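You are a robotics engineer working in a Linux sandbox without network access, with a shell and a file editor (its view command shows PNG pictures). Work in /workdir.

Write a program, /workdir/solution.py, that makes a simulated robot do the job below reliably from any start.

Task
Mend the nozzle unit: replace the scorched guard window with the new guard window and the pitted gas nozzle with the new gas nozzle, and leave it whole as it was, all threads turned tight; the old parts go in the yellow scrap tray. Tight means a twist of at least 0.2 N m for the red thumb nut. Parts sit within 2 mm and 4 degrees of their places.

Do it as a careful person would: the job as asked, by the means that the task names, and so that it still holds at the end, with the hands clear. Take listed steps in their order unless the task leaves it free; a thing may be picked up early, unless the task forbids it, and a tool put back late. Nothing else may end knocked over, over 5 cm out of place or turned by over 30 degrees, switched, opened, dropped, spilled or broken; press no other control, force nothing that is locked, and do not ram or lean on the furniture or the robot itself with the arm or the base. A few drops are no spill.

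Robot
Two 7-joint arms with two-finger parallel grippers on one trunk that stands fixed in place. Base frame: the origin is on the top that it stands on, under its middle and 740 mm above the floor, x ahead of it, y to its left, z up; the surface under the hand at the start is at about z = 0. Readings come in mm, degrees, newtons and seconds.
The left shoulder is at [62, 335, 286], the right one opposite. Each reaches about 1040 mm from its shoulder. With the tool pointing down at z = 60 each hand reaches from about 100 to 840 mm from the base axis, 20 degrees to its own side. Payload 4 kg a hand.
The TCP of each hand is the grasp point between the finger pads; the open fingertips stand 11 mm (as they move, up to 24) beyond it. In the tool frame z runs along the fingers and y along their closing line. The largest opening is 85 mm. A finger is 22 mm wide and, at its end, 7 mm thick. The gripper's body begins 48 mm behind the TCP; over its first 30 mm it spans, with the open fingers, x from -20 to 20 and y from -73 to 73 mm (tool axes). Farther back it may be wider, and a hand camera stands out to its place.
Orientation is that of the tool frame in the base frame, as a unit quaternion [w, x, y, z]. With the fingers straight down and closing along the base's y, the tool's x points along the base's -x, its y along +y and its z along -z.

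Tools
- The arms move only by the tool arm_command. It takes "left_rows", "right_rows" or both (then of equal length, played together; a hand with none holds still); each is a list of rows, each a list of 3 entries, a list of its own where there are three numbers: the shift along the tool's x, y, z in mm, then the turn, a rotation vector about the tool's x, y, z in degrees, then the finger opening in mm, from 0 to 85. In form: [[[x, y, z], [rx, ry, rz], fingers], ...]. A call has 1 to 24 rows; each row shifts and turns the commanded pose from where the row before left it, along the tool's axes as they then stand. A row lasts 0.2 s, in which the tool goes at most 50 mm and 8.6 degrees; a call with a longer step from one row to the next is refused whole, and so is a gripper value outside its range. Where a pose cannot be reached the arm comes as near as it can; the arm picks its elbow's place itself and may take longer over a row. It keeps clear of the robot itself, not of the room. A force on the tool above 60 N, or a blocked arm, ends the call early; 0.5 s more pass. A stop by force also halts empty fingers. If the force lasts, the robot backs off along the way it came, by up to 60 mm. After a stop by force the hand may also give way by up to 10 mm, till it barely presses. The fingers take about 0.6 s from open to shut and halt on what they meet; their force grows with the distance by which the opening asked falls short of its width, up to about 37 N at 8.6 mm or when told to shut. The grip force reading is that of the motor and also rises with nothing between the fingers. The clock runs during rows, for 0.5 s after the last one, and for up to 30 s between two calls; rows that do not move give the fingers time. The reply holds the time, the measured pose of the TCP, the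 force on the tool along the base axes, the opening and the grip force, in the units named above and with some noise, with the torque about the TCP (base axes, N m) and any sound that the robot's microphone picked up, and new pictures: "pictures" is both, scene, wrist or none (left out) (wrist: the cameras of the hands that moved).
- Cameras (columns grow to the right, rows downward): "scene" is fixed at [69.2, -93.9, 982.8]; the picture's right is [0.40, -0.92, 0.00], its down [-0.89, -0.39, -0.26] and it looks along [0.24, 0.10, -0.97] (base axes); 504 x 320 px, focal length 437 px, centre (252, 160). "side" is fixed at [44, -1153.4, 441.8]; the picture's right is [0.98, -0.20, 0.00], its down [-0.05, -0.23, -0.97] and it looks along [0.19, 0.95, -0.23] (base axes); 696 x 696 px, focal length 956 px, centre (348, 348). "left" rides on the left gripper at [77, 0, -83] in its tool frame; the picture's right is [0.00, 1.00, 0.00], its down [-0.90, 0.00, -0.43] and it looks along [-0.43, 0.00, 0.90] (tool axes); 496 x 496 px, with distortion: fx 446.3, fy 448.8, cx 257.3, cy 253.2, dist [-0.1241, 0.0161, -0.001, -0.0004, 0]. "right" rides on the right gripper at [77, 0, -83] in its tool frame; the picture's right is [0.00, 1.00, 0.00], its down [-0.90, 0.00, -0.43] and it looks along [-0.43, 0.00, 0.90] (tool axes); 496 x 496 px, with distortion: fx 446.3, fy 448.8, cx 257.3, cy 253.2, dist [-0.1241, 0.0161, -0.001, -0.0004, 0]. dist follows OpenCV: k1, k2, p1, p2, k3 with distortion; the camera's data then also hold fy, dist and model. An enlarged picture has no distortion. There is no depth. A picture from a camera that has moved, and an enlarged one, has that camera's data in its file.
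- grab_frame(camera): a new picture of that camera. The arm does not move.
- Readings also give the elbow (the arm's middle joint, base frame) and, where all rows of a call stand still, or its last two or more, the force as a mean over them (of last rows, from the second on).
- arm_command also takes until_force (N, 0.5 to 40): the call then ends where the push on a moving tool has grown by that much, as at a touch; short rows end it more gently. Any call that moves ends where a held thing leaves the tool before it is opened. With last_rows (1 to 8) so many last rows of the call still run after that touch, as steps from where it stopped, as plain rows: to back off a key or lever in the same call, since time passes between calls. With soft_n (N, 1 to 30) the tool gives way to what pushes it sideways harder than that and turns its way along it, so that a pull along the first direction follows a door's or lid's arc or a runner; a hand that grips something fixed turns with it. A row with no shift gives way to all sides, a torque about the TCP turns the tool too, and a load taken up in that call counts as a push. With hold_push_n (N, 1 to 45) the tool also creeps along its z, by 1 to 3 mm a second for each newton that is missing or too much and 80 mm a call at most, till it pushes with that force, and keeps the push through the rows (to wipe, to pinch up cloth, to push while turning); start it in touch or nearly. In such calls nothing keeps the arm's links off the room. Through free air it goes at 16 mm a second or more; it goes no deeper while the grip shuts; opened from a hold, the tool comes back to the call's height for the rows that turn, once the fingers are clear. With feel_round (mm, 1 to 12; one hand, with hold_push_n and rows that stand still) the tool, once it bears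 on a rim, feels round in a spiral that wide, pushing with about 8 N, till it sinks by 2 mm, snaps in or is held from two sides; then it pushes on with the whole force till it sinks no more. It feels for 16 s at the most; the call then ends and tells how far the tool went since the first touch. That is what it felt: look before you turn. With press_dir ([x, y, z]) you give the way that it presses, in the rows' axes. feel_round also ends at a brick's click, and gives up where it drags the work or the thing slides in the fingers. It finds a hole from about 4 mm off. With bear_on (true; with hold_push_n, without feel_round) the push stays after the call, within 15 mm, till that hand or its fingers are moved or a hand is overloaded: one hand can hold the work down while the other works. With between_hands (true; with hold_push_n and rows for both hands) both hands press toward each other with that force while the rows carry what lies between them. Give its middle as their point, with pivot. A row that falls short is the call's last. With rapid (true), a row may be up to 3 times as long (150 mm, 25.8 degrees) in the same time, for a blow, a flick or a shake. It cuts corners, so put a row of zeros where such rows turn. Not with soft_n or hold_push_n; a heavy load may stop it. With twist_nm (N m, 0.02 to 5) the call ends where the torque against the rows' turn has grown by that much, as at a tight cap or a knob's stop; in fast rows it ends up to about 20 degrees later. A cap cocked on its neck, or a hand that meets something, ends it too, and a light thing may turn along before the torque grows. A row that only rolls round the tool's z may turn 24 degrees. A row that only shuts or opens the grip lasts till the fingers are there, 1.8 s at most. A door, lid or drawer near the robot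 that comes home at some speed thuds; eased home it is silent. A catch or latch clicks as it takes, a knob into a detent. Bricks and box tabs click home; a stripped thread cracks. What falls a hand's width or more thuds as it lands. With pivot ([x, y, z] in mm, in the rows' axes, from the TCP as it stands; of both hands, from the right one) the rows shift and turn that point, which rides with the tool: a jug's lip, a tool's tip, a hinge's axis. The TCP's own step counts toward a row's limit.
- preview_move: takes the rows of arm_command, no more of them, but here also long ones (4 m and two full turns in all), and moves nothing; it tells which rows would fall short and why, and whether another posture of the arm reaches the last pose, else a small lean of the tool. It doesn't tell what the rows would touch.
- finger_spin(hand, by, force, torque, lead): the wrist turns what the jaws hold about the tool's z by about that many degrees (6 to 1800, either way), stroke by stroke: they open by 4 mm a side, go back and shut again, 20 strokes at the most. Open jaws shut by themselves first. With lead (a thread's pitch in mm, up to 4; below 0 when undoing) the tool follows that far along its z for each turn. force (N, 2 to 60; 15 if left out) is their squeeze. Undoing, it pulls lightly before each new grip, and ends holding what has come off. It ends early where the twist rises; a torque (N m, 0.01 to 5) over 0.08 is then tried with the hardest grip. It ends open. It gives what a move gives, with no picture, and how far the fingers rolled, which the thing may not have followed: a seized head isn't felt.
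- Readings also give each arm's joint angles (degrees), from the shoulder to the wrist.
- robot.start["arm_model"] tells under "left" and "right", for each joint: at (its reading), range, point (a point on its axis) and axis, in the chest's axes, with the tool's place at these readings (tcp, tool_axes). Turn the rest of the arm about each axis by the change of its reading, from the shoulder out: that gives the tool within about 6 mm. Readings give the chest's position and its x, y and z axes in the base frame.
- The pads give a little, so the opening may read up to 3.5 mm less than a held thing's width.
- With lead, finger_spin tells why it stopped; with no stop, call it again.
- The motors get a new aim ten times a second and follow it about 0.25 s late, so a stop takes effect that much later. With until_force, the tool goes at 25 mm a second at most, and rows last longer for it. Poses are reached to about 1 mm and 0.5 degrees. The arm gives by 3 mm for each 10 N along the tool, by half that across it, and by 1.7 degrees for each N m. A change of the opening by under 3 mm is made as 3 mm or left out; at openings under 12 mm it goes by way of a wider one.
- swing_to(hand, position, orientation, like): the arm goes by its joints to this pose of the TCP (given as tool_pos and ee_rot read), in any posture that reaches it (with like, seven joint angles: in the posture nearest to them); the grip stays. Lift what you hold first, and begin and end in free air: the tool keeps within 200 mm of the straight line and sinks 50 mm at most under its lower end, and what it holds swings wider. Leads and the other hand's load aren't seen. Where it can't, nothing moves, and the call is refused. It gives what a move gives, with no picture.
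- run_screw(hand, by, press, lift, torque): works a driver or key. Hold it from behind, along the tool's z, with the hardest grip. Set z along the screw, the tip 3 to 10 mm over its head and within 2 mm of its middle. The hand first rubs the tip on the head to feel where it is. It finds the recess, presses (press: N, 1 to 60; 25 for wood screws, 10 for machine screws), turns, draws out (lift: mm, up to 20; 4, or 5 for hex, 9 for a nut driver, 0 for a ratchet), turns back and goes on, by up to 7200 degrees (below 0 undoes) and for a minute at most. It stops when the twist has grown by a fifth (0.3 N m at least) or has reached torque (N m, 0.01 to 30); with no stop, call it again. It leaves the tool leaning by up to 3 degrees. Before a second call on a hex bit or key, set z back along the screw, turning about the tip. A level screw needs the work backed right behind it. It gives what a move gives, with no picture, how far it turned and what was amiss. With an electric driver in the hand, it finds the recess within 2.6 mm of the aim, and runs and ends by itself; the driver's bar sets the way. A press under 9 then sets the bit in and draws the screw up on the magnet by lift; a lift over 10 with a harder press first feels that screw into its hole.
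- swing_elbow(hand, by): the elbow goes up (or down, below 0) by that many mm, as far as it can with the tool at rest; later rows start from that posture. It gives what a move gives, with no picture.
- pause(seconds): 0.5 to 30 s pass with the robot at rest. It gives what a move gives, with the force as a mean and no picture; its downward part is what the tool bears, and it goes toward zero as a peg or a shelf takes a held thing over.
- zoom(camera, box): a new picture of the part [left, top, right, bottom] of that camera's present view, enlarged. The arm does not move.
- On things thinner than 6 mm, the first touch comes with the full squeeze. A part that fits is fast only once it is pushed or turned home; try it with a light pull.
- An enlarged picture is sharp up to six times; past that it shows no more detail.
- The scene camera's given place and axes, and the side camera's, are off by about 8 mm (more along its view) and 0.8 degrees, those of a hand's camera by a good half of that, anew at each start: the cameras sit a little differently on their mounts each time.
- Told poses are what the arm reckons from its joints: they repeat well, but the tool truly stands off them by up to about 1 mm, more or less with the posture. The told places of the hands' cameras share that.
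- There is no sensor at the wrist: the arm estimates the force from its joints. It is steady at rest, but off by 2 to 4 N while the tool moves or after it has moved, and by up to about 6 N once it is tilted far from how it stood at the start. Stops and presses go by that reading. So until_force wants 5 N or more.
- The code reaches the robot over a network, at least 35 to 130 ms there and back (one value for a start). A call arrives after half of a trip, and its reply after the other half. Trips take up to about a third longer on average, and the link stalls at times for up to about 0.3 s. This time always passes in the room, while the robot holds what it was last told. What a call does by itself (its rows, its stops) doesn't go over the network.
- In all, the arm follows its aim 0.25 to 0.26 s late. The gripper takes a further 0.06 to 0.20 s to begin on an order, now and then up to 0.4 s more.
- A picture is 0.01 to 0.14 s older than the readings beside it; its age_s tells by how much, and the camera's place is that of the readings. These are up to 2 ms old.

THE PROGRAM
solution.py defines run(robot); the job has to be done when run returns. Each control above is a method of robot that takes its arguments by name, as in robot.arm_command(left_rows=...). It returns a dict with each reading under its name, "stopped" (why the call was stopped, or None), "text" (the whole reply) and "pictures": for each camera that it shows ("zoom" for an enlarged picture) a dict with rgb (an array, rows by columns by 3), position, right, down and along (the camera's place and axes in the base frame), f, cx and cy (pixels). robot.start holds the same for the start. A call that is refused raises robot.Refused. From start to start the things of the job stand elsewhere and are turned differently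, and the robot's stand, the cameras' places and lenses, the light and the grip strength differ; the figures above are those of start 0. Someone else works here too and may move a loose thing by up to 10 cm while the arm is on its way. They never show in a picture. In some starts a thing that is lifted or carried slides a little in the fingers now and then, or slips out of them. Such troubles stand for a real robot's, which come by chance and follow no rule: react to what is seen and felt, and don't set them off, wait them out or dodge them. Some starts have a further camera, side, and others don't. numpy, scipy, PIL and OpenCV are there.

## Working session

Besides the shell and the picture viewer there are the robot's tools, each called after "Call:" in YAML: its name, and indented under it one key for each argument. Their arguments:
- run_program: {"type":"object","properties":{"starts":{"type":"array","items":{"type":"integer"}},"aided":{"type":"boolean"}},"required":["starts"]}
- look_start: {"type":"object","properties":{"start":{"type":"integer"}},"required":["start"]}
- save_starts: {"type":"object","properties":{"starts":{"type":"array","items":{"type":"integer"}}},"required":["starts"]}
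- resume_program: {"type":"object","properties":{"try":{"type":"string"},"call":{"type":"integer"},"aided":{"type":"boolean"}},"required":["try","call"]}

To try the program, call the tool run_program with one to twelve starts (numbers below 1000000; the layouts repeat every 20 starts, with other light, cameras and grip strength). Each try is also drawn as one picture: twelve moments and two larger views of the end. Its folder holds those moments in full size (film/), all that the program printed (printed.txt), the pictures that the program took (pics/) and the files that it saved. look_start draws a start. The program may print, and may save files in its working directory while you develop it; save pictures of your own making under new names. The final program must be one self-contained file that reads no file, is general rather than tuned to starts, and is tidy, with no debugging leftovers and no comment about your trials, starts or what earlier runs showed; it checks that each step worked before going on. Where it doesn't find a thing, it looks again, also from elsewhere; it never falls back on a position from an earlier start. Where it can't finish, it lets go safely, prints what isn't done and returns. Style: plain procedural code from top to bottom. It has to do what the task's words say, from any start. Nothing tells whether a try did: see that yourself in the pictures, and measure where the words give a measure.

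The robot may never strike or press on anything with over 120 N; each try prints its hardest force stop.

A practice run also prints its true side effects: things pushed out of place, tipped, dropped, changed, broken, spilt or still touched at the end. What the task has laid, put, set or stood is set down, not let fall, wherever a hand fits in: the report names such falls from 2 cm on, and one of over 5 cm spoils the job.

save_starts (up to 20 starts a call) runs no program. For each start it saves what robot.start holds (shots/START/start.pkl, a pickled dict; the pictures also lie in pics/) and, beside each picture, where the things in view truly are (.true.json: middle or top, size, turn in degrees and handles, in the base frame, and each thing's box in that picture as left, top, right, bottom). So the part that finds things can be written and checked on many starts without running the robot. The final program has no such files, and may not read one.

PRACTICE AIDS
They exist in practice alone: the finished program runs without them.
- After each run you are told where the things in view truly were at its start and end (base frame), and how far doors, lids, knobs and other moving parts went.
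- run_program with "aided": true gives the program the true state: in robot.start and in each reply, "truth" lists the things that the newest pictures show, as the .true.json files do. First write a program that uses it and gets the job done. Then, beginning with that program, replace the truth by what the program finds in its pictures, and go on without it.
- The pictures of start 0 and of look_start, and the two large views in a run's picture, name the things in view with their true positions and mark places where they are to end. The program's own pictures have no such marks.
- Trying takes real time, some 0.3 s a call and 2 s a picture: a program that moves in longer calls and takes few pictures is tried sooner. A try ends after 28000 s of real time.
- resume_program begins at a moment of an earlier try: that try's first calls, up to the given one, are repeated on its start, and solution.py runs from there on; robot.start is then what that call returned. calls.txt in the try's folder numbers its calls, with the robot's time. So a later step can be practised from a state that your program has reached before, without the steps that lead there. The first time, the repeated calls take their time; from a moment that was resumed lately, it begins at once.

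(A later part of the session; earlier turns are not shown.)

```bash
cd /workdir; cat dev/p/a_head.py dev/p/e_motion.py
```

```text
"""Mend the nozzle unit: new guard window, new gas nozzle, old ones into the scrap tray.

Lengths are in mm, angles in degrees, poses are 4 x 4 matrices in the base frame.
Things are found by colour, measured by fitting their edges in the hand cameras,
and moved with whichever hand reaches them with room to spare.
"""
from contextlib import suppress
from itertools import combinations, product

import cv2
import numpy as np
from scipy.optimize import least_squares
from scipy.spatial.transform import Rotation


# ---------------------------------------------------------------- poses

def pose(x=0.0, y=0.0, z=0.0, yaw=0.0, pitch=0.0, roll=0.0):
    """A shift, then turns about z, y and x."""
    (cz, cy, cx), (sz, sy, sx) = (f(np.radians([yaw, pitch, roll])) for f in (np.cos, np.sin))
    return np.array([[cz * cy, cz * sy * sx - sz * cx, cz * sy * cx + sz * sx, x],
                     [sz * cy, sz * sy * sx + cz * cx, sz * sy * cx - cz * sx, y],
                     [-sy, cy * sx, cy * cx, z],
                     [0.0, 0.0, 0.0, 1.0]])


inv = np.linalg.inv


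def apply(T, points):
    """Points moved by one pose, or by each of a stack of poses."""
    return points @ np.swapaxes(T[..., :3, :3], -1, -2) + T[..., None, :3, 3]


def wrap(angle):
    return (angle + 180.0) % 360.0 - 180.0


def yaw_of(T):
    return np.degrees(np.arctan2(T[..., 1, 0], T[..., 0, 0]))


def angle_between(a, b):
    return np.degrees(np.arccos(np.clip(np.sum(a * b, axis=-1), -1.0, 1.0)))


def unit_length(v):
    return v / (np.linalg.norm(v, axis=-1, keepdims=True) + 1e-9)


def distance(A, B):
    return np.linalg.norm(A[:3, 3] - B[:3, 3])


def turn_between(A, B):
    """The rotation vector that turns A into B, in A's axes."""
    return Rotation.from_matrix(A[:3, :3].T @ B[:3, :3]).as_rotvec(degrees=True)


# ---------------------------------------------------------------- room and reach

CELL, MAP_ORIGIN, MAP_SIZE = 2.0, np.array([-200.0, -850.0]), (850, 600)
POST = [prism(0, 60, 50), box(-95, 88, -28, 28, 0, 115), box(-200, 15, -22, 22, 0, 900)]
ARM_BASE = [prism(0, 900, 56)]
UPPER_ARM, FOREARM, WRIST_TO_TCP = 420.0, 314.0, 310.0
PARKED_JOINTS = [-72, 13, 0, 75, 0, 92, 70]


def cells(points):
    return (points[..., :2] - MAP_ORIGIN) / CELL


def height_map(*without):
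    """The height of all that stands on the table, the robot's own post and arm bases included."""
    heights = np.zeros(MAP_SIZE, np.float32)
    fixed = [(POST, pose())] + [(ARM_BASE, pose(*arm["shoulder"][:2])) for arm in arms.values()]
    for shape, T in fixed + all_but(now["held"], *without):
        layer = np.zeros_like(heights)
        for part in sorted(shape, key=lambda part: part["z"][1]):
            rims = apply(T, np.vstack([outline(part, level, 6) for level in (0, 1)]))
            low, high = rims[:, 2].min(), rims[:, 2].max()
            if not part["hole"]:
                for level in np.arange(low, high, 12):
                    fill(layer, cells(rims[rims[:, 2] >= level]), min(high, level + 12))
            elif any(part["half"]):
                fill(layer, cells(rims), low)
        heights = np.maximum(heights, layer)
    return heights


def unmapped_heights(points):
    """How high things that aren't on the map may stand: low round the unit, tall behind the leaflet and far out."""
    tall = np.ones(points.shape[:-1], bool)
    if "leaflet" in places:
        easel = pose(*places["leaflet"][:2, 3], yaw=yaw_of(places["leaflet"]))
        tall = apply(inv(easel), points)[..., 1] > 50
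        tall |= np.linalg.norm(points[..., :2] - where("stand")[:2, 3], axis=-1) > 520
    return np.where(tall, 280.0, 50.0)


def widened(heights, margin):
    size = 2 * int(round(margin / CELL)) + 1
    return cv2.dilate(heights, cv2.getStructuringElement(cv2.MORPH_ELLIPSE, (size, size)))


def hull_points(shape):
    rims = [outline(part, level, 9) for part in shape for level in (0, 1) if not part["hole"]]
    return np.vstack(rims + [filling(shape, 200)])


def wrists_of(tools):
    return tools[:, :3, 3] - WRIST_TO_TCP * tools[:, :3, 2]


def posture(hand, tools):
    """For each tool pose, with the elbow up: the wrist's distance from the shoulder, its bend, its roll."""
    wrist = wrists_of(tools) - arms[hand]["shoulder"]
    reach = np.linalg.norm(wrist, axis=1)
    cosine = (reach ** 2 + FOREARM ** 2 - UPPER_ARM ** 2) / (2 * reach * FOREARM)
    slope = np.arcsin(wrist[:, 2] / reach) - np.arccos(np.clip(cosine, -1, 1))
    forearm = np.c_[unit_length(wrist[:, :2]) * np.cos(slope)[:, None], np.sin(slope)]
    hinge = np.cross(forearm, tools[:, :3, 2])
    roll = np.arctan2((hinge * tools[:, :3, 0]).sum(axis=1), -(hinge * tools[:, :3, 1]).sum(axis=1))
    return reach, angle_between(forearm, tools[:, :3, 2]), np.degrees(roll)


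def pose_costs(hand, tools, points, maps):
    """How awkward each tool pose is: infinite where it is out of reach or the points would touch.

    maps are height maps, widened by a narrow, a middling and a wide margin."""
    reach, bend, roll = posture(hand, tools)
    cost = (0.4 * np.maximum(np.abs(roll) - 100, 0) + 2 * np.maximum(28 - bend, 0)
            + 0.4 * np.maximum(reach - 600, 0) + 0.03 * np.abs(roll))
    x, y, _ = wrists_of(tools).T
    across = np.clip(-y * np.sign(arms[hand]["shoulder"][1]), 0, 100)
    cost += 3 * np.maximum(60 + across - x, 0) * (across > 0)       # the arm has to pass the robot's post
    free = (reach > 262) & (reach < 705) & (bend > 10) & (bend < 110) & (np.abs(roll) < 152) & (tools[:, 2, 2] < -0.5)
    placed = apply(tools[free], points)
    touching = [(placed[..., 2] < pixels(heights, cells(placed))).sum(axis=1) for heights in maps]
    cost[free] += np.where(touching[0] > 0, np.inf, 14 * np.sqrt(touching[1]) + 5 * np.sqrt(touching[2]))
    return np.where(free, cost, np.inf)


def margin_maps(*without):
    heights = height_map(*without)
    return [widened(heights, margin) for margin in (2, 8, 18)]


def room_map(free):
    """For each cell of a map, the distance to the nearest one that is not free."""
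    return CELL * cv2.distanceTransform(free.astype(np.uint8), cv2.DIST_L2, 5)


# ---------------------------------------------------------------- moving

class Slipped(Exception):
    """The held part is no longer between the fingers."""


def reading(what):
    return now["reply"][now["hand"] + "_" + what]


def tool_pose():
    w, x, y, z = reading("ee_rot")
    T = pose(*reading("tool_pos"))
    T[:3, :3] = Rotation.from_quat([x, y, z, w]).as_matrix()
    return T


def gripping(name):
    return reading("opening") > GRIPS[kind(name)][0] - 6 and "left the tool" not in (now["reply"].get("stopped") or "")


def rows_through(poses):
    rows, last = [], tool_pose()
    for T in poses:
        shift, turn = np.round([(inv(last) @ T)[:3, 3], turn_between(last, T)], 4).tolist()
        rows.append([shift, turn, arms[now["hand"]]["opening"]])
        last = T
    return rows


def play(poses, **options):
    """Moves the working hand through the poses, a row each. False if the call was stopped."""
    now["reply"] = now["robot"].arm_command(**{now["hand"] + "_rows": rows_through(poses[:24])}, **options)
    if now["held"] and not gripping(now["held"]):
        raise Slipped
    if now["reply"]["stopped"]:
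        return False
    return len(poses) <= 24 or play(straight(tool_pose(), poses[24], 48) + poses[25:], **options)


def straight(start, goal, step):
    """Poses along a straight way, at most step mm and 8 degrees apart."""
    turn = turn_between(start, goal)
    count = int(np.ceil(max(distance(start, goal) / step, np.linalg.norm(turn) / 8, 0.01)))
    poses = []
    for share in np.arange(1, count + 1) / count:
        poses.append(pose(*(start + share * (goal - start))[:3, 3]))
        poses[-1][:3, :3] = start[:3, :3] @ Rotation.from_rotvec(share * turn, degrees=True).as_matrix()
    return poses


def move(goal, step=30, **options):
    return play(straight(tool_pose(), goal, step), **options)


def rise(by, step=30, **options):
    return move(pose(z=by) @ tool_pose(), step, **options)


def set_fingers(opening):
    arms[now["hand"]]["opening"] = opening
    play([tool_pose()])


def wrist_roll():
    return reading("joint angles")[6] * (1 if now["hand"] == "right" else -1)


def way_to(goal):
    """Poses round the shoulder to the goal, each as high as the hand and its load need to pass."""
    arm, ends = arms[now["hand"]], np.array([tool_pose(), goal])
    x, y = (ends[:, :2, 3] - arm["shoulder"][:2]).T
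    radius, azimuth = np.hypot(x, y), np.degrees(np.arctan2(y, x))
    angles = Rotation.from_matrix(ends[:, :3, :3]).as_euler("ZYX", degrees=True)
    angles[:, 2] %= 360
    turn = azimuth[1] - azimuth[0] + posture(now["hand"], ends)[2][1] - wrist_roll()
    angles[1, 0] = angles[0, 0] + turn + wrap(angles[1, 0] - angles[0, 0] - turn)
    ends = np.c_[radius, azimuth, ends[:, 2, 3], angles]
    length = np.hypot(np.ptp(radius), np.radians(np.ptp(azimuth)) * radius.max())
    count = int(np.ceil(max(length / (28 if now["held"] else 42), np.linalg.norm(np.ptp(angles, axis=0)) / 7.8, 1)))
    way = np.array([pose(*arm["shoulder"][:2], yaw=a) @ pose(r, 0, z, yaw - a, pitch, roll)
                    for r, a, z, yaw, pitch, roll in np.linspace(*ends, count + 1)])
    points = hull_points(hand_shape(max(arm["opening"], reading("opening"))))
    if now["held"]:
        points = np.vstack([points, apply(now["in hand"], hull_points(SHAPES[kind(now["held"])]))])
    placed = apply(way, points)
    ground = np.maximum(pixels(widened(height_map(), 18), cells(placed)), unmapped_heights(placed))
    lifts = np.where(ground > 800, 0, ground + 14 - placed[..., 2]).max(axis=1)
    wrists = wrists_of(way) - arm["shoulder"]
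    lifts = np.maximum(lifts, np.sqrt(np.maximum(275 ** 2 - (wrists[:, :2] ** 2).sum(axis=1), 0)) - wrists[:, 2])
    heights = np.pad(way[:, 2, 3] + np.maximum(lifts, 0), 1, mode="edge")
    way[:, 2, 3] = np.maximum.reduce([heights[:-2], heights[1:-1], heights[2:]])
    way[:, :2, 3] -= unit_length(wrists[:, :2]) * np.maximum(posture(now["hand"], way)[0] - 705, 0)[:, None] * 1.1
    return list(way) + [goal]


def in_reach(poses):
    preview = now["robot"].preview_move(**{now["hand"] + "_rows": rows_through(poses)})
    return "every row is in reach" in preview["text"]


def raise_elbow():
    now["reply"] = now["robot"].swing_elbow(hand=now["hand"], by=300)


def travel(goal, then=None):
    """Goes to the goal over all that is in the way, if it and the pose then are within reach."""
    way = way_to(goal)
    sample = way[:-2:1 + len(way) // 18] + way[-2:] + ([] if then is None else [then])
    if not in_reach(sample):
        raise_elbow()
        if not in_reach(sample):
            return False
    poses = [tool_pose()]
    for T in way:
        poses += straight(poses[-1], T, 32 if now["held"] else 48)
    if not play(poses[1:]):
        rise(30)
        return False
    return distance(tool_pose(), goal) < 6


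def park():
    """Takes the working hand up and out to its own side, with the elbow up and the joints unwound."""
    x, y, _ = arms[now["hand"]]["shoulder"]
    goal = pose(x, y, yaw=72 * np.sign(y)) @ pose(420, 0, 380, -70 * np.sign(y), 0, 180)
    if distance(tool_pose(), goal) > 20 and not travel(goal):
        rise(max(380 - tool_pose()[2, 3], 10))
    if np.abs(np.subtract(reading("joint angles"), PARKED_JOINTS)).max() > 20:
        turn = np.roll(Rotation.from_matrix(goal[:3, :3]).as_quat(), 1)
        try:
            now["reply"] = now["robot"].swing_to(hand=now["hand"], position=goal[:3, 3].tolist(),
                                                 orientation=turn.tolist(), like=PARKED_JOINTS)
        except now["robot"].Refused:
            raise_elbow()


def use(hand):
    if hand != now["hand"]:
        park()
        now["hand"] = hand


# ---------------------------------------------------------------- looking

def look():
    """A picture from the working hand's camera, taken at rest."""
    play([tool_pose()], pictures="wrist")
    arm, picture, tool = arms[now["hand"]], now["reply"]["pictures"][now["hand"]], tool_pose()
    told = arm.setdefault("told mount", inv(tool) @ camera_pose(picture))
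    tool[:3, :3] = camera_pose(picture)[:3, :3] @ told[:3, :3].T
    shot = make_shot(picture, tool @ arm.get("mount", told))
    shot.update(tool=tool, fingers=[(hand_shape(max(reading("opening"), 0))[:6], tool)])
    return shot


def look_at_scene():
    park()
    picture = now["robot"].grab_frame(camera="scene")["pictures"]["scene"]
    return make_shot(picture, now["scene shift"] @ camera_pose(picture))


def views_of(hand, point, height):
    """Tool poses from which the hand's camera sees the point from all sides, and their costs."""
    views = np.array([pose(*point[:2], height, yaw) @ pose(x=0.36 * (height - point[2]) - 35, roll=180)
                      for yaw in range(0, 360, 15)])
    return views, pose_costs(hand, views, hull_points(hand_shape(85)), margin_maps())


def look_over(point, height):
    """Takes a hand over the point and looks; None if neither gets there."""
    for hand in sorted(arms, key=lambda hand: hand != now["hand"])[:1 if now["held"] else 2]:
        views, costs = views_of(hand, point, height)
        if np.isfinite(costs.min()):
            use(hand)
            costs += 0.2 * np.abs(wrap(yaw_of(views) - yaw_of(tool_pose())))
            if travel(views[costs.argmin()]):
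                return look()
    return None


def sweep(centre):
    """Hand camera pictures of the whole table, nearest to centre first, each with the point it shows."""
    points = [np.array([x, y, 0.0]) for x in (190, 400, 610) for y in (-420, -210, 0, 210, 420)]
    for point in sorted(points, key=lambda point: np.linalg.norm(point[:2] - centre)):
        shot = look_over(point, 320)
        if shot is not None:
            yield shot, point


def seen_near(name, point):
    """Looks from close above whether the thing is near the point, and notes its place."""
    shot = look_over([*point, 0], 240)
    return shot is not None and (back_in_seat(shot, name) or spot(shot, name, point, 260))


def find(name):
    """Looks for a thing where it last was, then with the scene camera, then all over the table."""
    last = places.get(name, where("stand"))[:2, 3]
    if name in places and seen_near(name, last):
        return
    if spot(look_at_scene(), name, last, 520) and seen_near(name, places[name][:2, 3]):
        return
    if not any(spot(shot, name, point, 300) for shot, point in sweep(last)):
        raise RuntimeError(f"the {name} is nowhere to be seen")


def calibrate(hand, guess):
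    """Looks at the unit from three sides to learn where the hand's camera and the unit really are."""
    use(hand)
    views, costs = views_of(hand, [*guess[:2, 3], 70], 225 if "leaflet" in places else 300)
    rolls = posture(hand, views)[2]
    sightings = []
    for roll in sorted((-115, 0, 115), key=lambda roll: roll * (1 if hand == "left" else -1)):
        if travel(views[np.argmin(np.abs(rolls - roll) + 1e3 * np.isinf(costs))]):
            shot = look()
            T = spot_unit(shot, guess[:2, 3], 110)
            if T is not None:
                T = fit_edges(shot, whole_unit(T), shot["fingers"], T @ pose(z=98), [0] * 6, (9, 9, 9, 3, 2, 2))[0] @ T
                points = visible_edges(shot, whole_unit(T), shot["fingers"])[0]
                sightings.append((shot, apply(inv(T), points), project(shot, points)))
                guess = pose(*T[:2, 3], yaw=yaw_of(guess) + wrap(2 * (yaw_of(T) - yaw_of(guess))) / 2)
                if abs(wrap(yaw_of(T) - yaw_of(guess))) > 90:
                    sightings[-1][1][:, :2] *= -1

    def misses(x):
        errors = [project(dict(shot, T=shot["T"] @ pose(*x[:6])), apply(guess @ pose(*x[6:8], yaw=x[8]), points)) - uv
                  for shot, points, uv in sightings]
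        return np.concatenate([e.ravel() / np.sqrt(len(e)) for e in errors] + [x[:6] / (30, 30, 30, 2, 2, 2)])

    if len(sightings) < 2:
        return False
    x = least_squares(misses, np.zeros(9)).x
    arms[hand].update(mount=arms[hand]["told mount"] @ pose(*x[:6]), unit=guess @ pose(*x[6:8], yaw=x[8]))
    return np.linalg.norm(misses(x)) < 4


def survey():
    """Finds the unit and all the other things, and calibrates both hand cameras on the unit."""
    for hand in ("left", "right"):
        now["hand"] = hand
        park()
    scene = look_at_scene()
    seen = spot_unit(scene, (400, 0), 500)
    unit = seen
    if unit is None:
        sightings = (spot_unit(shot, point, 300) for shot, point in sweep((300, 0)))
        unit = next((T for T in sightings if T is not None), None)
    if unit is None:
        raise RuntimeError("the nozzle unit is nowhere to be seen")
    unit = pose(*unit[:2, 3], yaw=yaw_of(unit))
    for arm in arms.values():
        arm["unit"] = unit
    seated.extend(["stand", "old window", "block", "old nozzle", "retainer", "first nut", "second nut"])
    spot(scene, "leaflet", unit[:2, 3], 360)
    for hand in ("left", "right"):
        if not (calibrate(hand, unit) or calibrate(hand, arms[hand]["unit"])):
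            raise RuntimeError(f"the {hand} hand's camera gives no clear view of the unit")
    if seen is not None:
        now["scene shift"] = pose(*(where("stand") - unit)[:2, 3])
        scene["T"] = now["scene shift"] @ scene["T"]
    middle = where("stand")[:2, 3]
    if not spot(scene, "leaflet", middle, 360):
        any(spot(shot, "leaflet", point, 360) for shot, point in sweep(middle))
    for name in ("tray", "new window", "new nozzle"):
        if not spot(scene, name, middle, 520, ways=1):
            find(name)
    rows, columns = np.indices(MAP_SIZE)
    uv = project(scene, np.dstack([MAP_ORIGIN + CELL * np.dstack([columns, rows]), 0 * rows]))
    now["bare table"] = pixels(cv2.medianBlur(colour_map(scene, "table"), 3), uv) * in_picture(scene, uv)
```

```bash
cd /workdir; sed -n 1,330p dev/p/f_job.py
```

```text
# ---------------------------------------------------------------- planning grips

# The height of a part's foot at which it is free of the unit.
FREE_AT = {"nut": STUD_TOP, "window": 66, "nozzle": 92, "block": STUD_TOP, "retainer": 134}
# How the hand may lean against the axis of a part that stands upright, lies, or stands on its head.
LEANS_OF_GRIP = ((0, 15, -15, 30, -30), (-50, -57, 43, 90, -90, 70, -70, 120, -120), (40, -40, 0, 20, -20))
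DOWN = (0, 0, -1)


def grasp(name, lean):
    """The tool's pose in a part's frame, for a grip that leans about the closing line."""
    width, _, tips = GRIPS[kind(name)]
    sine, cosine = np.sin(np.radians(lean)), np.cos(np.radians(lean))
    aside, past = (9 * sine, 0) if abs(lean) <= 30 else (0, 5)
    return (pose(z=tips + abs(11 * sine) - aside * sine + past * cosine, pitch=lean, roll=180)
            @ pose(x=aside, z=past - fingertip(width)))


def held_as(name, grip):
    """The part's pose in the tool's frame; a round part's x axis is taken along the closing line."""
    return inv(grip) @ pose(yaw=np.degrees(np.arctan2(grip[1, 1], grip[0, 1])) * (kind(name) in ROUND))


def hand_points(name):
    width, opening, _ = GRIPS[kind(name)]
    return np.vstack([hull_points(hand_shape(opening)), hull_points(hand_shape(width)[:2])])


def spins(name, step):
    return np.array([pose(yaw=yaw) for yaw in range(0, 360, step if kind(name) in ROUND else 180)])


def stroke_poses(hand, nut, grip):
    """The tool round a nut, at every 20 degrees of a stroke, from its anticlockwise end."""
    x, y = nut[:2, 3] - arms[hand]["shoulder"][:2]
    middle = np.degrees(np.arctan2(y, x)) - yaw_of(grip)
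    return np.array([pose(*nut[:3, 3], yaw=middle + turn) for turn in range(140, -141, -20)]) @ grip


def aside_goals(name):
    """Poses on bare table with room round the part and nothing under its way to the unit, and their costs."""
    room = room_map(now["bare table"] * (height_map(name) == 0))
    passage = room_map(height_map(name, *seated) == 0)
    x, y = where("stand")[:2, 3]
    spots = [(x + dx, y + dy) for dx in range(-300, 301, 25) for dy in range(-300, 301, 25)]
    goals = np.array([pose(*at, yaw=yaw) for at in spots if pixels(room, cells(np.array(at))) > 35
                      for yaw in ([0] if kind(name) in ROUND else range(0, 180, 30))]).reshape(-1, 4, 4)
    gaps = pixels(room, cells(apply(goals, outline(SHAPES[kind(name)][0], 0, 15)))).min(axis=1)
    costs = 2.5 * np.maximum(55 - gaps, 0) + 0.3 * np.linalg.norm(goals[:, :2, 3] - (x, y), axis=1)
    costs += 0.4 * np.maximum(160 - goals[:, 0, 3], 0) + 3 * np.maximum(110 - goals[:, 0, 3], 0)
    costs += 0.7 * np.maximum(80 - pixels(passage, cells(np.linspace(goals[:, :2, 3], (x, y), 12))).min(axis=0), 0)
    best = [k for k in np.argsort(costs) if gaps[k] > 15][:120:1 if kind(name) not in ROUND else 3]
    return goals[best], costs[best]


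def goals_for(name, destination):
    """The poses in which the part may end, and their costs.

    One that has fallen over is stood up, by way of lying where it can be gripped again if need be."""
    if destination == "unit":
        turns = spins(name, 10) if kind(name) in ROUND else pose()[None]
        return where("stand") @ SEATS[name] @ turns, np.zeros(len(turns))
    if destination == "tray":
        spots = [(x, y) for x in (-32, -16, 0, 16, 32) for y in (-18, 0, 18)]
        goals = places["tray"] @ np.array([pose(x, y, TRAY_FLOOR) for x, y in spots])
        costs = np.array([32.0 - abs(x) + abs(y) / 2 for x, y in spots])
    else:
        goals, costs = aside_goals(name)
    rests = RESTS[kind(name)][:(1, 3, 4)[quarter_turns(where(name))]]
    turns = np.array([turn @ rest for turn in spins(name, 20) for rest in rests])
    goals, costs = (goals[:, None] @ turns).reshape(-1, 4, 4), np.repeat(costs, len(turns))
    if destination == "aside" and len(rests) > 1:
        lying, maps = quarter_turns(goals) == 1, margin_maps(name)
        next_grips = [pose_costs(hand, goals[lying] @ turn @ grasp(name, -57), hand_points(name), maps)
                      for hand in arms for turn in spins(name, 90)]
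        costs[lying] += np.min(next_grips, axis=0, initial=200)
        costs += 400 * quarter_turns(goals)
    return goals, costs


def placing_costs(hand, name, in_hand, goals, destination, maps):
    """The cost of bringing a part, held as in_hand, to each of the goals."""
    points = hand_points(name)
    if destination != "unit":
        points = np.vstack([points, apply(in_hand, hull_points(SHAPES[kind(name)]))])
        return pose_costs(hand, pose(z=1) @ goals @ inv(in_hand), points, maps)
    if angle_between(in_hand[:3, 2], DOWN) > (4 if kind(name) == "nut" else 38):
        return np.full(len(goals), np.inf)
    if kind(name) == "nut":
        tools = stroke_poses(hand, goals[0], inv(in_hand))
        return np.full(len(goals), pose_costs(hand, tools, points, margin_maps(name, *seated)).mean())
    return pose_costs(hand, goals @ inv(in_hand), points, maps)


def plan_grips(name, destination):
    """Ways to grip the part from which it can be taken to the destination: (hand, grasp), best first."""
    T, maps, (goals, goal_costs) = where(name), margin_maps(name), goals_for(name, destination)
    top_end = pose(z=HEIGHTS[kind(name)] + 2, roll=180) if quarter_turns(T) == 2 else pose()
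    plans = []
    for lean in LEANS_OF_GRIP[quarter_turns(T)]:
        for hand in arms:
            grasps = spins(name, 10) @ top_end @ grasp(name, lean)
            tools = T @ grasps
            costs = pose_costs(hand, tools, hand_points(name), maps) + 3 * angle_between(tools[:, :3, 2], DOWN)
            costs += 0.05 * np.abs(wrap(yaw_of(tools) - yaw_of(tool_pose()))) if hand == now["hand"] else 45
            costs[np.abs(tools[:, 2, 1]) > 0.36] = np.inf
            onward = None
            for k in np.argsort(costs)[:18:3] if kind(name) in ROUND else (0, 1):
                if np.isfinite(costs[k]) and (onward is None or kind(name) not in ROUND):
                    placing = placing_costs(hand, name, held_as(name, grasps[k]), goals, destination, maps)
                    onward = np.min(goal_costs + placing, initial=np.inf)
                if np.isfinite(costs[k]) and np.isfinite(onward):
                    plans.append((costs[k] + onward, hand, grasps[k]))
        if plans and min(plan[0] for plan in plans) < 45 + goal_costs.min():
            break
    return [plan[1:] for plan in sorted(plans, key=lambda plan: plan[0])]


def ways_out(name):
    """Points on the part, their middle, and level directions from there, those toward the most free room first."""
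    T = where(name)
    body = apply(T, hull_points(SHAPES[kind(name)]))
    room = np.minimum(room_map(now["bare table"] * (height_map(name) == 0)), 40)
    ways = np.array([pose(yaw=yaw)[:3, 0] for yaw in range(0, 360, 15)])
    merits = np.mean([pixels(room, cells(body + far * ways[:, None])) for far in (25, 50, 75)], axis=(0, 2))
    merits -= 20 * np.rint(abs(T[2, 1])) * ways @ T[:3, 2]      # a block on its side tips onto its underside
    return body, (body.min(axis=0) + body.max(axis=0)) / 2, ways[np.argsort(-merits)]


def plan_pull(name):
    """A hand, its leaning pose round a small part at the unit's foot, and the shift to pull that out by; or None."""
    T, maps, points = where(name), margin_maps(name, *seated), hand_points(name)
    if kind(name) not in ROUND or not is_over(T, where("stand"), np.add(FOOT_HALF, 30)):
        return None
    width, (body, middle, ways) = GRIPS[kind(name)][0], ways_out(name)
    for way, lean in product(ways, (40, 50, 58)):
        tips = middle + way * (((body - middle) @ way).max() - width / 2 - 7)
        tool = pose(*tips[:2], 18, np.degrees(np.arctan2(way[1], way[0])), lean, 180) @ pose(z=-fingertip(width))
        tools = np.array([pose(*far * way) @ tool for far in (0, 15, 30, 70)])
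        blocked = any(inside(shape, apply(inv(U) @ tools, points), skin=-2).any() for shape, U in bodies(seated))
        if not blocked and (quarter_turns(T) != 1 or abs(way @ T[:3, 2]) > 0.9):
            for hand in arms:
                if np.isfinite(pose_costs(hand, tools, points, maps)).all():
                    return hand, tool, pose(*70 * way)
    return None


def plan_drag(name):
    """A hand, its pose with an edge of the shut fingertips over the part, and the shift to drag that by; or None."""
    maps, points, (body, middle, ways) = margin_maps(name), hull_points(hand_shape(0)), ways_out(name)
    behind_tips = points[points[:, 2] < fingertip(0) - 20]      # the tips themselves may reach under the unit
    top = body[np.linalg.norm((body - middle)[:, :2], axis=1) < 25, 2].max()
    edges = np.array([pose(0, 0, 0, yaw, lean, 180) @ pose(x=-11 * np.sign(lean), z=-fingertip(0))
                      for yaw in range(0, 360, 10) for lean in (12, -12, 25, -25, 38, -38, 50, -50)])
    for way in ways[:8]:
        tools, drag = pose(*(middle + 6 * way)[:2], top + 4) @ edges, pose(*70 * way)
        costs = {hand: pose_costs(hand, tools, behind_tips, maps) + pose_costs(hand, drag @ tools, points, maps)
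                 + np.abs(angle_between(tools[:, :3, 2], DOWN) - 25) for hand in arms}
        hand = min(costs, key=lambda hand: costs[hand].min())
        if np.isfinite(costs[hand].min()):
            return hand, tools[costs[hand].argmin()], drag
    return None


# ---------------------------------------------------------------- picking up

def still_there(shot, name, span):
    """Measures a thing anew; False if it is more than span from where it was taken to be."""
    before = where(name)
    if name in seated:
        remeasure_unit(shot)
        return True
    T, merit = measure_resting(shot, name, before, span if name == "tray" else min(span, 4))
    if T is not None:
        places[name] = T
    if merit < 1.25 and not spot(shot, name, before[:2, 3], 160, beat=merit + 0.05) and T is None:
        rise(50)
        find(name)
        return False
    return distance(before, places[name]) < span and np.linalg.norm(turn_between(before, places[name])) < 2.5 * span


def approach(name, hand, grip):
    """Brings the open fingers round the part, looking on the way. False if that did not work."""
    use(hand)
    set_fingers(GRIPS[kind(name)][1])
    top = apply(where(name), hull_points(SHAPES[kind(name)]))[:, 2].max()
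    over = top + 8 - apply(where(name) @ grip, hand_points(name))[:, 2].min()
    if not travel(pose(z=max(over + 35, 65)) @ where(name) @ grip, then=where(name) @ grip):
        return False
    if abs(wrist_roll() - posture(hand, tool_pose()[None])[2][0]) > 100:    # the arm has wound itself up
        park()
        return False
    if not still_there(look(), name, 6):
        return False
    if move(pose(z=over) @ where(name) @ grip, 15) and still_there(look(), name, 3):
        unhindered = move(where(name) @ grip, 5, until_force=9)
        if (unhindered or distance(tool_pose(), where(name) @ grip) < 1.5) and still_there(look(), name, 2.5):
            return True
    rise(over)
    return False


def take(name, grip):
    """Notes the part between the shut fingers as held; they have centred it and squared it up."""
    x, _, z = (inv(tool_pose()) @ where(name) - inv(grip))[:3, 3]
    places.pop(name, None)
    if name in seated:
        seated.remove(name)
    now.update({"held": name, "in hand": pose(x, 0, z) @ held_as(name, grip)})


def let_go(T):
    """Opens the fingers and notes the part as left at T."""
    name, now["held"] = now["held"], None
    places[name] = T
    set_fingers(GRIPS[kind(name)][1])


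def draw_back(name):
    """Takes the open hand up from the part and looks where that has come to rest."""
    rise(HEIGHTS[kind(name)] + 50)
    shot = look()
    if back_in_seat(shot, name):
        remeasure_unit(shot)
    elif on_unit(name, places[name]):
        find(name)
    else:
        still_there(shot, name, 4)


def look_round(name):
    """Looks for a part that has fallen or been dragged, and at all the loose things that it may have hit."""
    find(name)
    for other in [other for other in places if other not in (name, "leaflet")]:
        seen_near(other, places[other][:2, 3])


def after_slip(name):
    """Lets go of whatever the fingers have shut on instead, and looks for the part."""
    print(f"the {name} slipped out of the fingers")
    places[name], now["held"] = pose(*where(name)[:2, 3], yaw=yaw_of(where(name))), None
    play([tool_pose()] * 3)
    if reading("opening") > 11:
        rise(-tool_pose()[2, 3], 3, until_force=6)
    set_fingers(GRIPS[kind(name)][1])
    look_round(name)


def drag_clear(name):
    """Sets the shut fingertips on a part that can't be gripped where it lies, and drags it toward free room."""
    plan = None if in_tray(name) or on_unit(name, where(name)) else plan_drag(name)
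    if plan is None:
        return False
    print(f"the {name} can't be gripped where it lies and is dragged clear")
    hand, tool, drag = plan
    use(hand)
    set_fingers(0)
    if travel(pose(z=30) @ drag @ tool, then=tool):
        if move(tool, 5, until_force=7):
            rise(-25, 3, until_force=7)
        move(drag @ tool_pose(), 4, hold_push_n=10)
        rise(60)
    set_fingers(GRIPS[kind(name)][1])
    look_round(name)
    return True


def pull_clear(name):
    """Pinches a part that lies at the unit's foot from the side, and pulls it out."""
    plan = None if on_unit(name, where(name)) else plan_pull(name)
    if plan is None:
        return False
    print(f"the {name} lies too close to the unit and is pulled out")
    hand, tool, drag = plan
    use(hand)
    set_fingers(GRIPS[kind(name)][1])
    if travel(pose(z=30) @ drag @ tool, then=tool):
        if move(drag @ tool, 5, until_force=7):
            move(tool, 5, until_force=7)
            set_fingers(0)
            move(pose(z=1) @ drag @ tool, 5, until_force=25)
            set_fingers(GRIPS[kind(name)][1])
        move(pose(z=60) @ drag @ tool, 10, until_force=25)
    look_round(name)
    return True


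def foot_height():
    return where(now["held"])[2, 3]


def measure_held(shot):
    """Updates how the part sits between the fingers. That it has slid down or swung must show clearly."""
    name, tool = now["held"], shot["tool"]
    width, _, tips = GRIPS[kind(name)]
    pads, T = pose(*(tool @ pose(z=fingertip(width) - 4))[:3, 3], yaw=yaw_of(tool)), tool @ now["in hand"]
    best, merit = measure(shot, name, T, pads, (3, 0, 0, 0, 0, 0), (1.5, 0.4, 0.5, 0.2, 1, 0.7))
    to_beat = merit + 0.1
    for slide, swing in product(range(3, min(int(HEIGHTS[kind(name)] - tips), 22), 6), (0, 8)):
        slid, merit = measure(shot, name, pose(z=-slide) @ T, pads, (1.5, 0, 3, 0, swing, 0),
                              (0.4 + swing / 10, 0.4, 10, 0.2, 1 + swing / 2, 0.7))
        if merit > to_beat + 0.005 * swing:
            best, to_beat = slid, merit + 0.03
    if best is not None:
        now["in hand"] = inv(tool) @ best
    return best is not None


def pick(name, destination, misses):
    """Grips and lifts the part. False if it is not in the hand afterwards.

    As the misses grow, other grips are tried, and other ways of getting the part into the open."""
    plans = plan_grips(name, destination) or plan_grips(name, "aside")
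    if not plans or misses % 5 == 4:
        if (misses % 3 < 2 and pull_clear(name)) or drag_clear(name):
            return False
    if not plans:
        if name in places:
            find(name)
        return False
    hand, grip = plans[misses // 2 % len(plans)]
    if not approach(name, hand, grip):
        return False
    set_fingers(0)
    if abs(reading("opening") - GRIPS[kind(name)][0] + 1) > 3.5:
        set_fingers(GRIPS[kind(name)][1])
        rise(HEIGHTS[kind(name)] + 10)
        return False
    origin, opening = where(name), reading("opening")
```

```bash
cd /workdir; sed -n 330,620p dev/p/f_job.py
```

```text
    origin, opening = where(name), reading("opening")
    take(name, grip)
    gripped = now["in hand"]
    rise(15, 10)
    measure_held(look())
    if distance(now["in hand"], gripped) > 5 or reading("opening") < opening - 2:
        print(f"the {name} slid in the fingers and is gripped anew")
        rise(origin[2, 3] - 8 - foot_height(), 2, until_force=6)
        let_go(origin)
        draw_back(name)
        return False
    if on_unit(name, origin) and foot_height() < FREE_AT[kind(name)] + 6:
        rise(FREE_AT[kind(name)] + 8 - foot_height(), 10)
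    return True


# ---------------------------------------------------------------- putting down

def hover(name, destination):
    """Carries the held part to above the best goal. Returns that goal, or None."""
    goals, costs = goals_for(name, destination)
    tools = goals @ inv(now["in hand"])
    costs = costs + placing_costs(now["hand"], name, now["in hand"], goals, destination, margin_maps())
    costs += 0.05 * np.abs(wrap(yaw_of(tools) - yaw_of(tool_pose())))
    if destination == "unit" and kind(name) == "nut":
        tools, costs = stroke_poses(now["hand"], goals[0], inv(now["in hand"]))[:1], costs[:1]
    lift = dict(unit=FREE_AT[kind(name)] + 12 - SEATS[name][2, 3], tray=96, aside=25)[destination]
    for _ in range(8):
        k = costs.argmin()
        if np.isfinite(costs[k]) and travel(pose(z=lift) @ tools[k], tools[k]):
            return tools[k] @ now["in hand"]
        near = np.linalg.norm(wrists_of(tools) - wrists_of(tools)[k], axis=1) < 100
        costs[near & (np.abs(wrap(yaw_of(tools) - yaw_of(tools[k]))) < 30)] = np.inf
    return None


def lower_onto(goal):
    """Lowers the held part until it bears on something. True if that is at the goal."""
    tool = goal @ inv(now["in hand"])
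    if move(pose(z=10) @ tool, 5, until_force=9):
        move(pose(z=-12) @ tool, 3, until_force=6)
    if foot_height() > goal[2, 3] + 4:
        measure_held(look())
    return foot_height() < goal[2, 3] + 4


def tray_stays(shot):
    """Whether the tray is where it was; if not, it and what is in it are located anew."""
    contents = [name for name in places if in_tray(name)]
    if still_there(shot, "tray", 12):
        return True
    for name in contents:
        spot(shot, name, places["tray"][:2, 3], 160)
    return False


def set_down(name, destination):
    """Sets the held part down in the tray or aside on the table. True if it was let go there."""
    goal = hover(name, destination)
    if goal is None:
        return False
    shot = look()
    measure_held(shot)
    if destination == "tray" and not tray_stays(shot):
        return False
    if not lower_onto(goal):
        cv2.circle(now["bare table"], cells(goal[:3, 3]).astype(int).tolist(), 20, 0, cv2.FILLED)
        rise(40)
        return False
    let_go(goal)
    draw_back(name)
    return True


def line_up(name):
    """Carries the held part over its seat and lines it up there by sight. Returns the goal, or None."""
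    goal = hover(name, "unit")
    if goal is None:
        return None
    goal = inv(where("stand")) @ goal
    shot = look()
    if not measure_held(shot):
        return None
    remeasure_unit(shot)
    goal = where("stand") @ goal
    move(pose(z=FREE_AT[kind(name)] + 4 - goal[2, 3]) @ goal @ inv(now["in hand"]), 4, until_force=9)
    return goal


def insert(name):
    """Seats the held part in the unit, feeling for the way where it catches. True if it was let go there."""
    goal = line_up(name)
    if goal is None:
        return False
    for _ in range(3):
        rise(goal[2, 3] - 10 - foot_height(), 2.5, until_force=9)
        if foot_height() < goal[2, 3] + 1.5:
            break
        play([tool_pose()] * 2, hold_push_n=10, feel_round=3)
    if foot_height() > goal[2, 3] + 2:
        rise(FREE_AT[kind(name)] + 10 - foot_height(), 8)
        return False
    let_go(goal)
    draw_back(name)
    return True


# ---------------------------------------------------------------- the thumb nuts

PITCH, STROKE = 1.25, 280.0
LEAD = PITCH * STROKE / 360


def on_stud(name):
    T = inv(where("stand")) @ where(name)
    off_stud = np.linalg.norm(T[:2, 3] - STUDS, axis=1).min()
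    return kind(name) == "nut" and T[2, 2] > 0.95 and T[2, 3] > 90 and off_stud < 4


def roll(by, advance, **options):
    """Rolls the tool clockwise about its own axis and advances it along that."""
    shares = np.linspace(0, 1, int(np.ceil(abs(by) / 23.5)) + 1)[1:]
    return play([tool_pose() @ pose(z=share * advance, yaw=share * by) for share in shares], **options)


def on_thread():
    """Whether the gripped nut holds against a light pull."""
    height = tool_pose()[2, 3]
    rise(3.5)
    fast = tool_pose()[2, 3] - height < 1.4
    rise(-3.5)
    return fast


def roll_back(by, height):
    """Opens the fingers and rolls them round the nut, to the given height."""
    set_fingers(36)
    roll(by, tool_pose()[2, 3] - height)
    if abs(tool_pose()[2, 3] - height) > 1.5:
        rise(height - tool_pose()[2, 3])


def unscrew(name):
    """Turns the nut off its stud and lifts it. False if it is not in the hand afterwards."""
    grip, maps = grasp(name, 0), margin_maps(name, *seated)
    costs = {hand: pose_costs(hand, stroke_poses(hand, where(name), grip), hand_points(name), maps).mean()
             + 30 * (hand != now["hand"]) for hand in arms}
    for hand in sorted(costs, key=costs.get):
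        start = inv(where(name)) @ stroke_poses(hand, where(name), grip)[-1]
        if np.isfinite(costs[hand]) and approach(name, hand, start):
            break
    else:
        return False
    height, last_height = (where(name) @ grip)[2, 3], STUD_TOP - 0.5 + grip[2, 3]
    for strokes in range(1, 17):
        set_fingers(0)
        if not roll(-STROKE, -LEAD):
            set_fingers(GRIPS["nut"][1])
            rise(50)
            park()
            return False
        if strokes >= 4 and not (gripping(name) and on_thread()):
            break
        roll_back(STROKE, min(height + strokes * LEAD, last_height))
    else:
        raise RuntimeError(f"the {name} does not come off")
    take(name, grip)
    now["in hand"] = held_as(name, grip)
    rise(14, 7)
    return True


def screw_on(name):
    """Starts the held nut on its stud and turns it down tight. True if it was let go there."""
    goal = line_up(name)
    if goal is None:
        return False
    rise(-10, 2, until_force=6)
    roll(STROKE, 0, hold_push_n=5)
    if not on_thread():
        rise(14, 7)
        return False
    height, left = (goal @ grasp(name, 0))[2, 3], foot_height() - goal[2, 3]
    let_go(goal)
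    for _ in range(7):
        roll_back(-STROKE, height + max(left, 0))
        set_fingers(0)
        roll(STROKE, np.clip(left, 0, LEAD))
        left -= LEAD
    roll_back(-STROKE / 2, height + 1)
    tight = tighten(height + 1)
    draw_back(name)
    return tight


def tighten(height):
    """Spins the nut on until the wrist feels well over the twist that the task asks for, then hand-tight."""
    for _ in range(5):
        now["reply"] = now["robot"].finger_spin(hand=now["hand"], by=300, force=30, torque=0.3, lead=PITCH)
        if "twist" in (now["reply"]["stopped"] or ""):
            set_fingers(0)
            roll(70, 0)
            set_fingers(GRIPS["nut"][1])
            return True
        rise(height - tool_pose()[2, 3])
    return False


# ---------------------------------------------------------------- the job

STEPS = [("first nut", "aside"), ("second nut", "aside"), ("retainer", "aside"), ("old nozzle", "tray"),
         ("block", "aside"), ("old window", "tray"), ("new window", "unit"), ("block", "unit"),
         ("new nozzle", "unit"), ("retainer", "unit"), ("first nut", "unit"), ("second nut", "unit")]


def arrived(name, destination):
    if destination == "aside":
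        return name in places and places[name][2, 2] > 0.99 and not on_unit(name, places[name])
    return name in seated if destination == "unit" else in_tray(name)


def put(name, destination):
    if destination != "unit":
        return set_down(name, destination)
    return screw_on(name) if kind(name) == "nut" else insert(name)


def bring(name, destination):
    """Takes the part to the unit, the tray or aside, until it has been set there and is seen to stay.

    A part that can't be put there as it is held is set aside and gripped anew."""
    misses = 0
    for _ in range(24):
        try:
            if unscrew(name) if on_stud(name) else pick(name, destination, misses):
                misses = 0
                for place in [destination] * 2 + ["aside"] * 3:
                    if now["held"] and put(name, place) and arrived(name, destination):
                        return
            else:
                misses += 1
        except Slipped:
            after_slip(name)
        if now["held"] or misses > 11:
            break
    if not arrived(name, destination):
        raise RuntimeError(f"the {name} could not be put where it belongs")


def check_tray():
    """Makes sure that both old parts lie in the tray."""
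    find("tray")
    for name in ("old nozzle", "old window"):
        find(name)
        if not in_tray(name):
            bring(name, "tray")


def give_up():
    """Sets down what the hand holds, or opens it where it is, and lifts it clear."""
    if now["held"]:
        with suppress(Exception):
            hover(now["held"], "aside")
        with suppress(Slipped):
            rise(-foot_height() - 15, 4, until_force=7)
    now["held"] = None
    set_fingers(min(reading("opening") + 12, 85))
    rise(70)


def run(robot):
    now.update({"robot": robot, "reply": robot.start, "hand": "right", "held": None, "scene shift": pose()})
    for hand in ("left", "right"):
        base = np.add(robot.start["arm_model"][hand]["point"][0], robot.start["chest position"])
        arms[hand] = dict(shoulder=np.r_[base[:2], robot.start["chest position"][2]], opening=85)
    to_do = list(STEPS)
    try:
        survey()
        while to_do:
            bring(*to_do[0])
            print("done: %s to %s" % to_do.pop(0))
        check_tray()
        print("done: the unit is mended and the old parts lie in the tray")
    except Exception as trouble:
        print(f"stopped: {trouble}")
        print("not done: " + (", ".join("%s to %s" % step for step in to_do) or "the last look into the tray"))
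        give_up()
    park()
```

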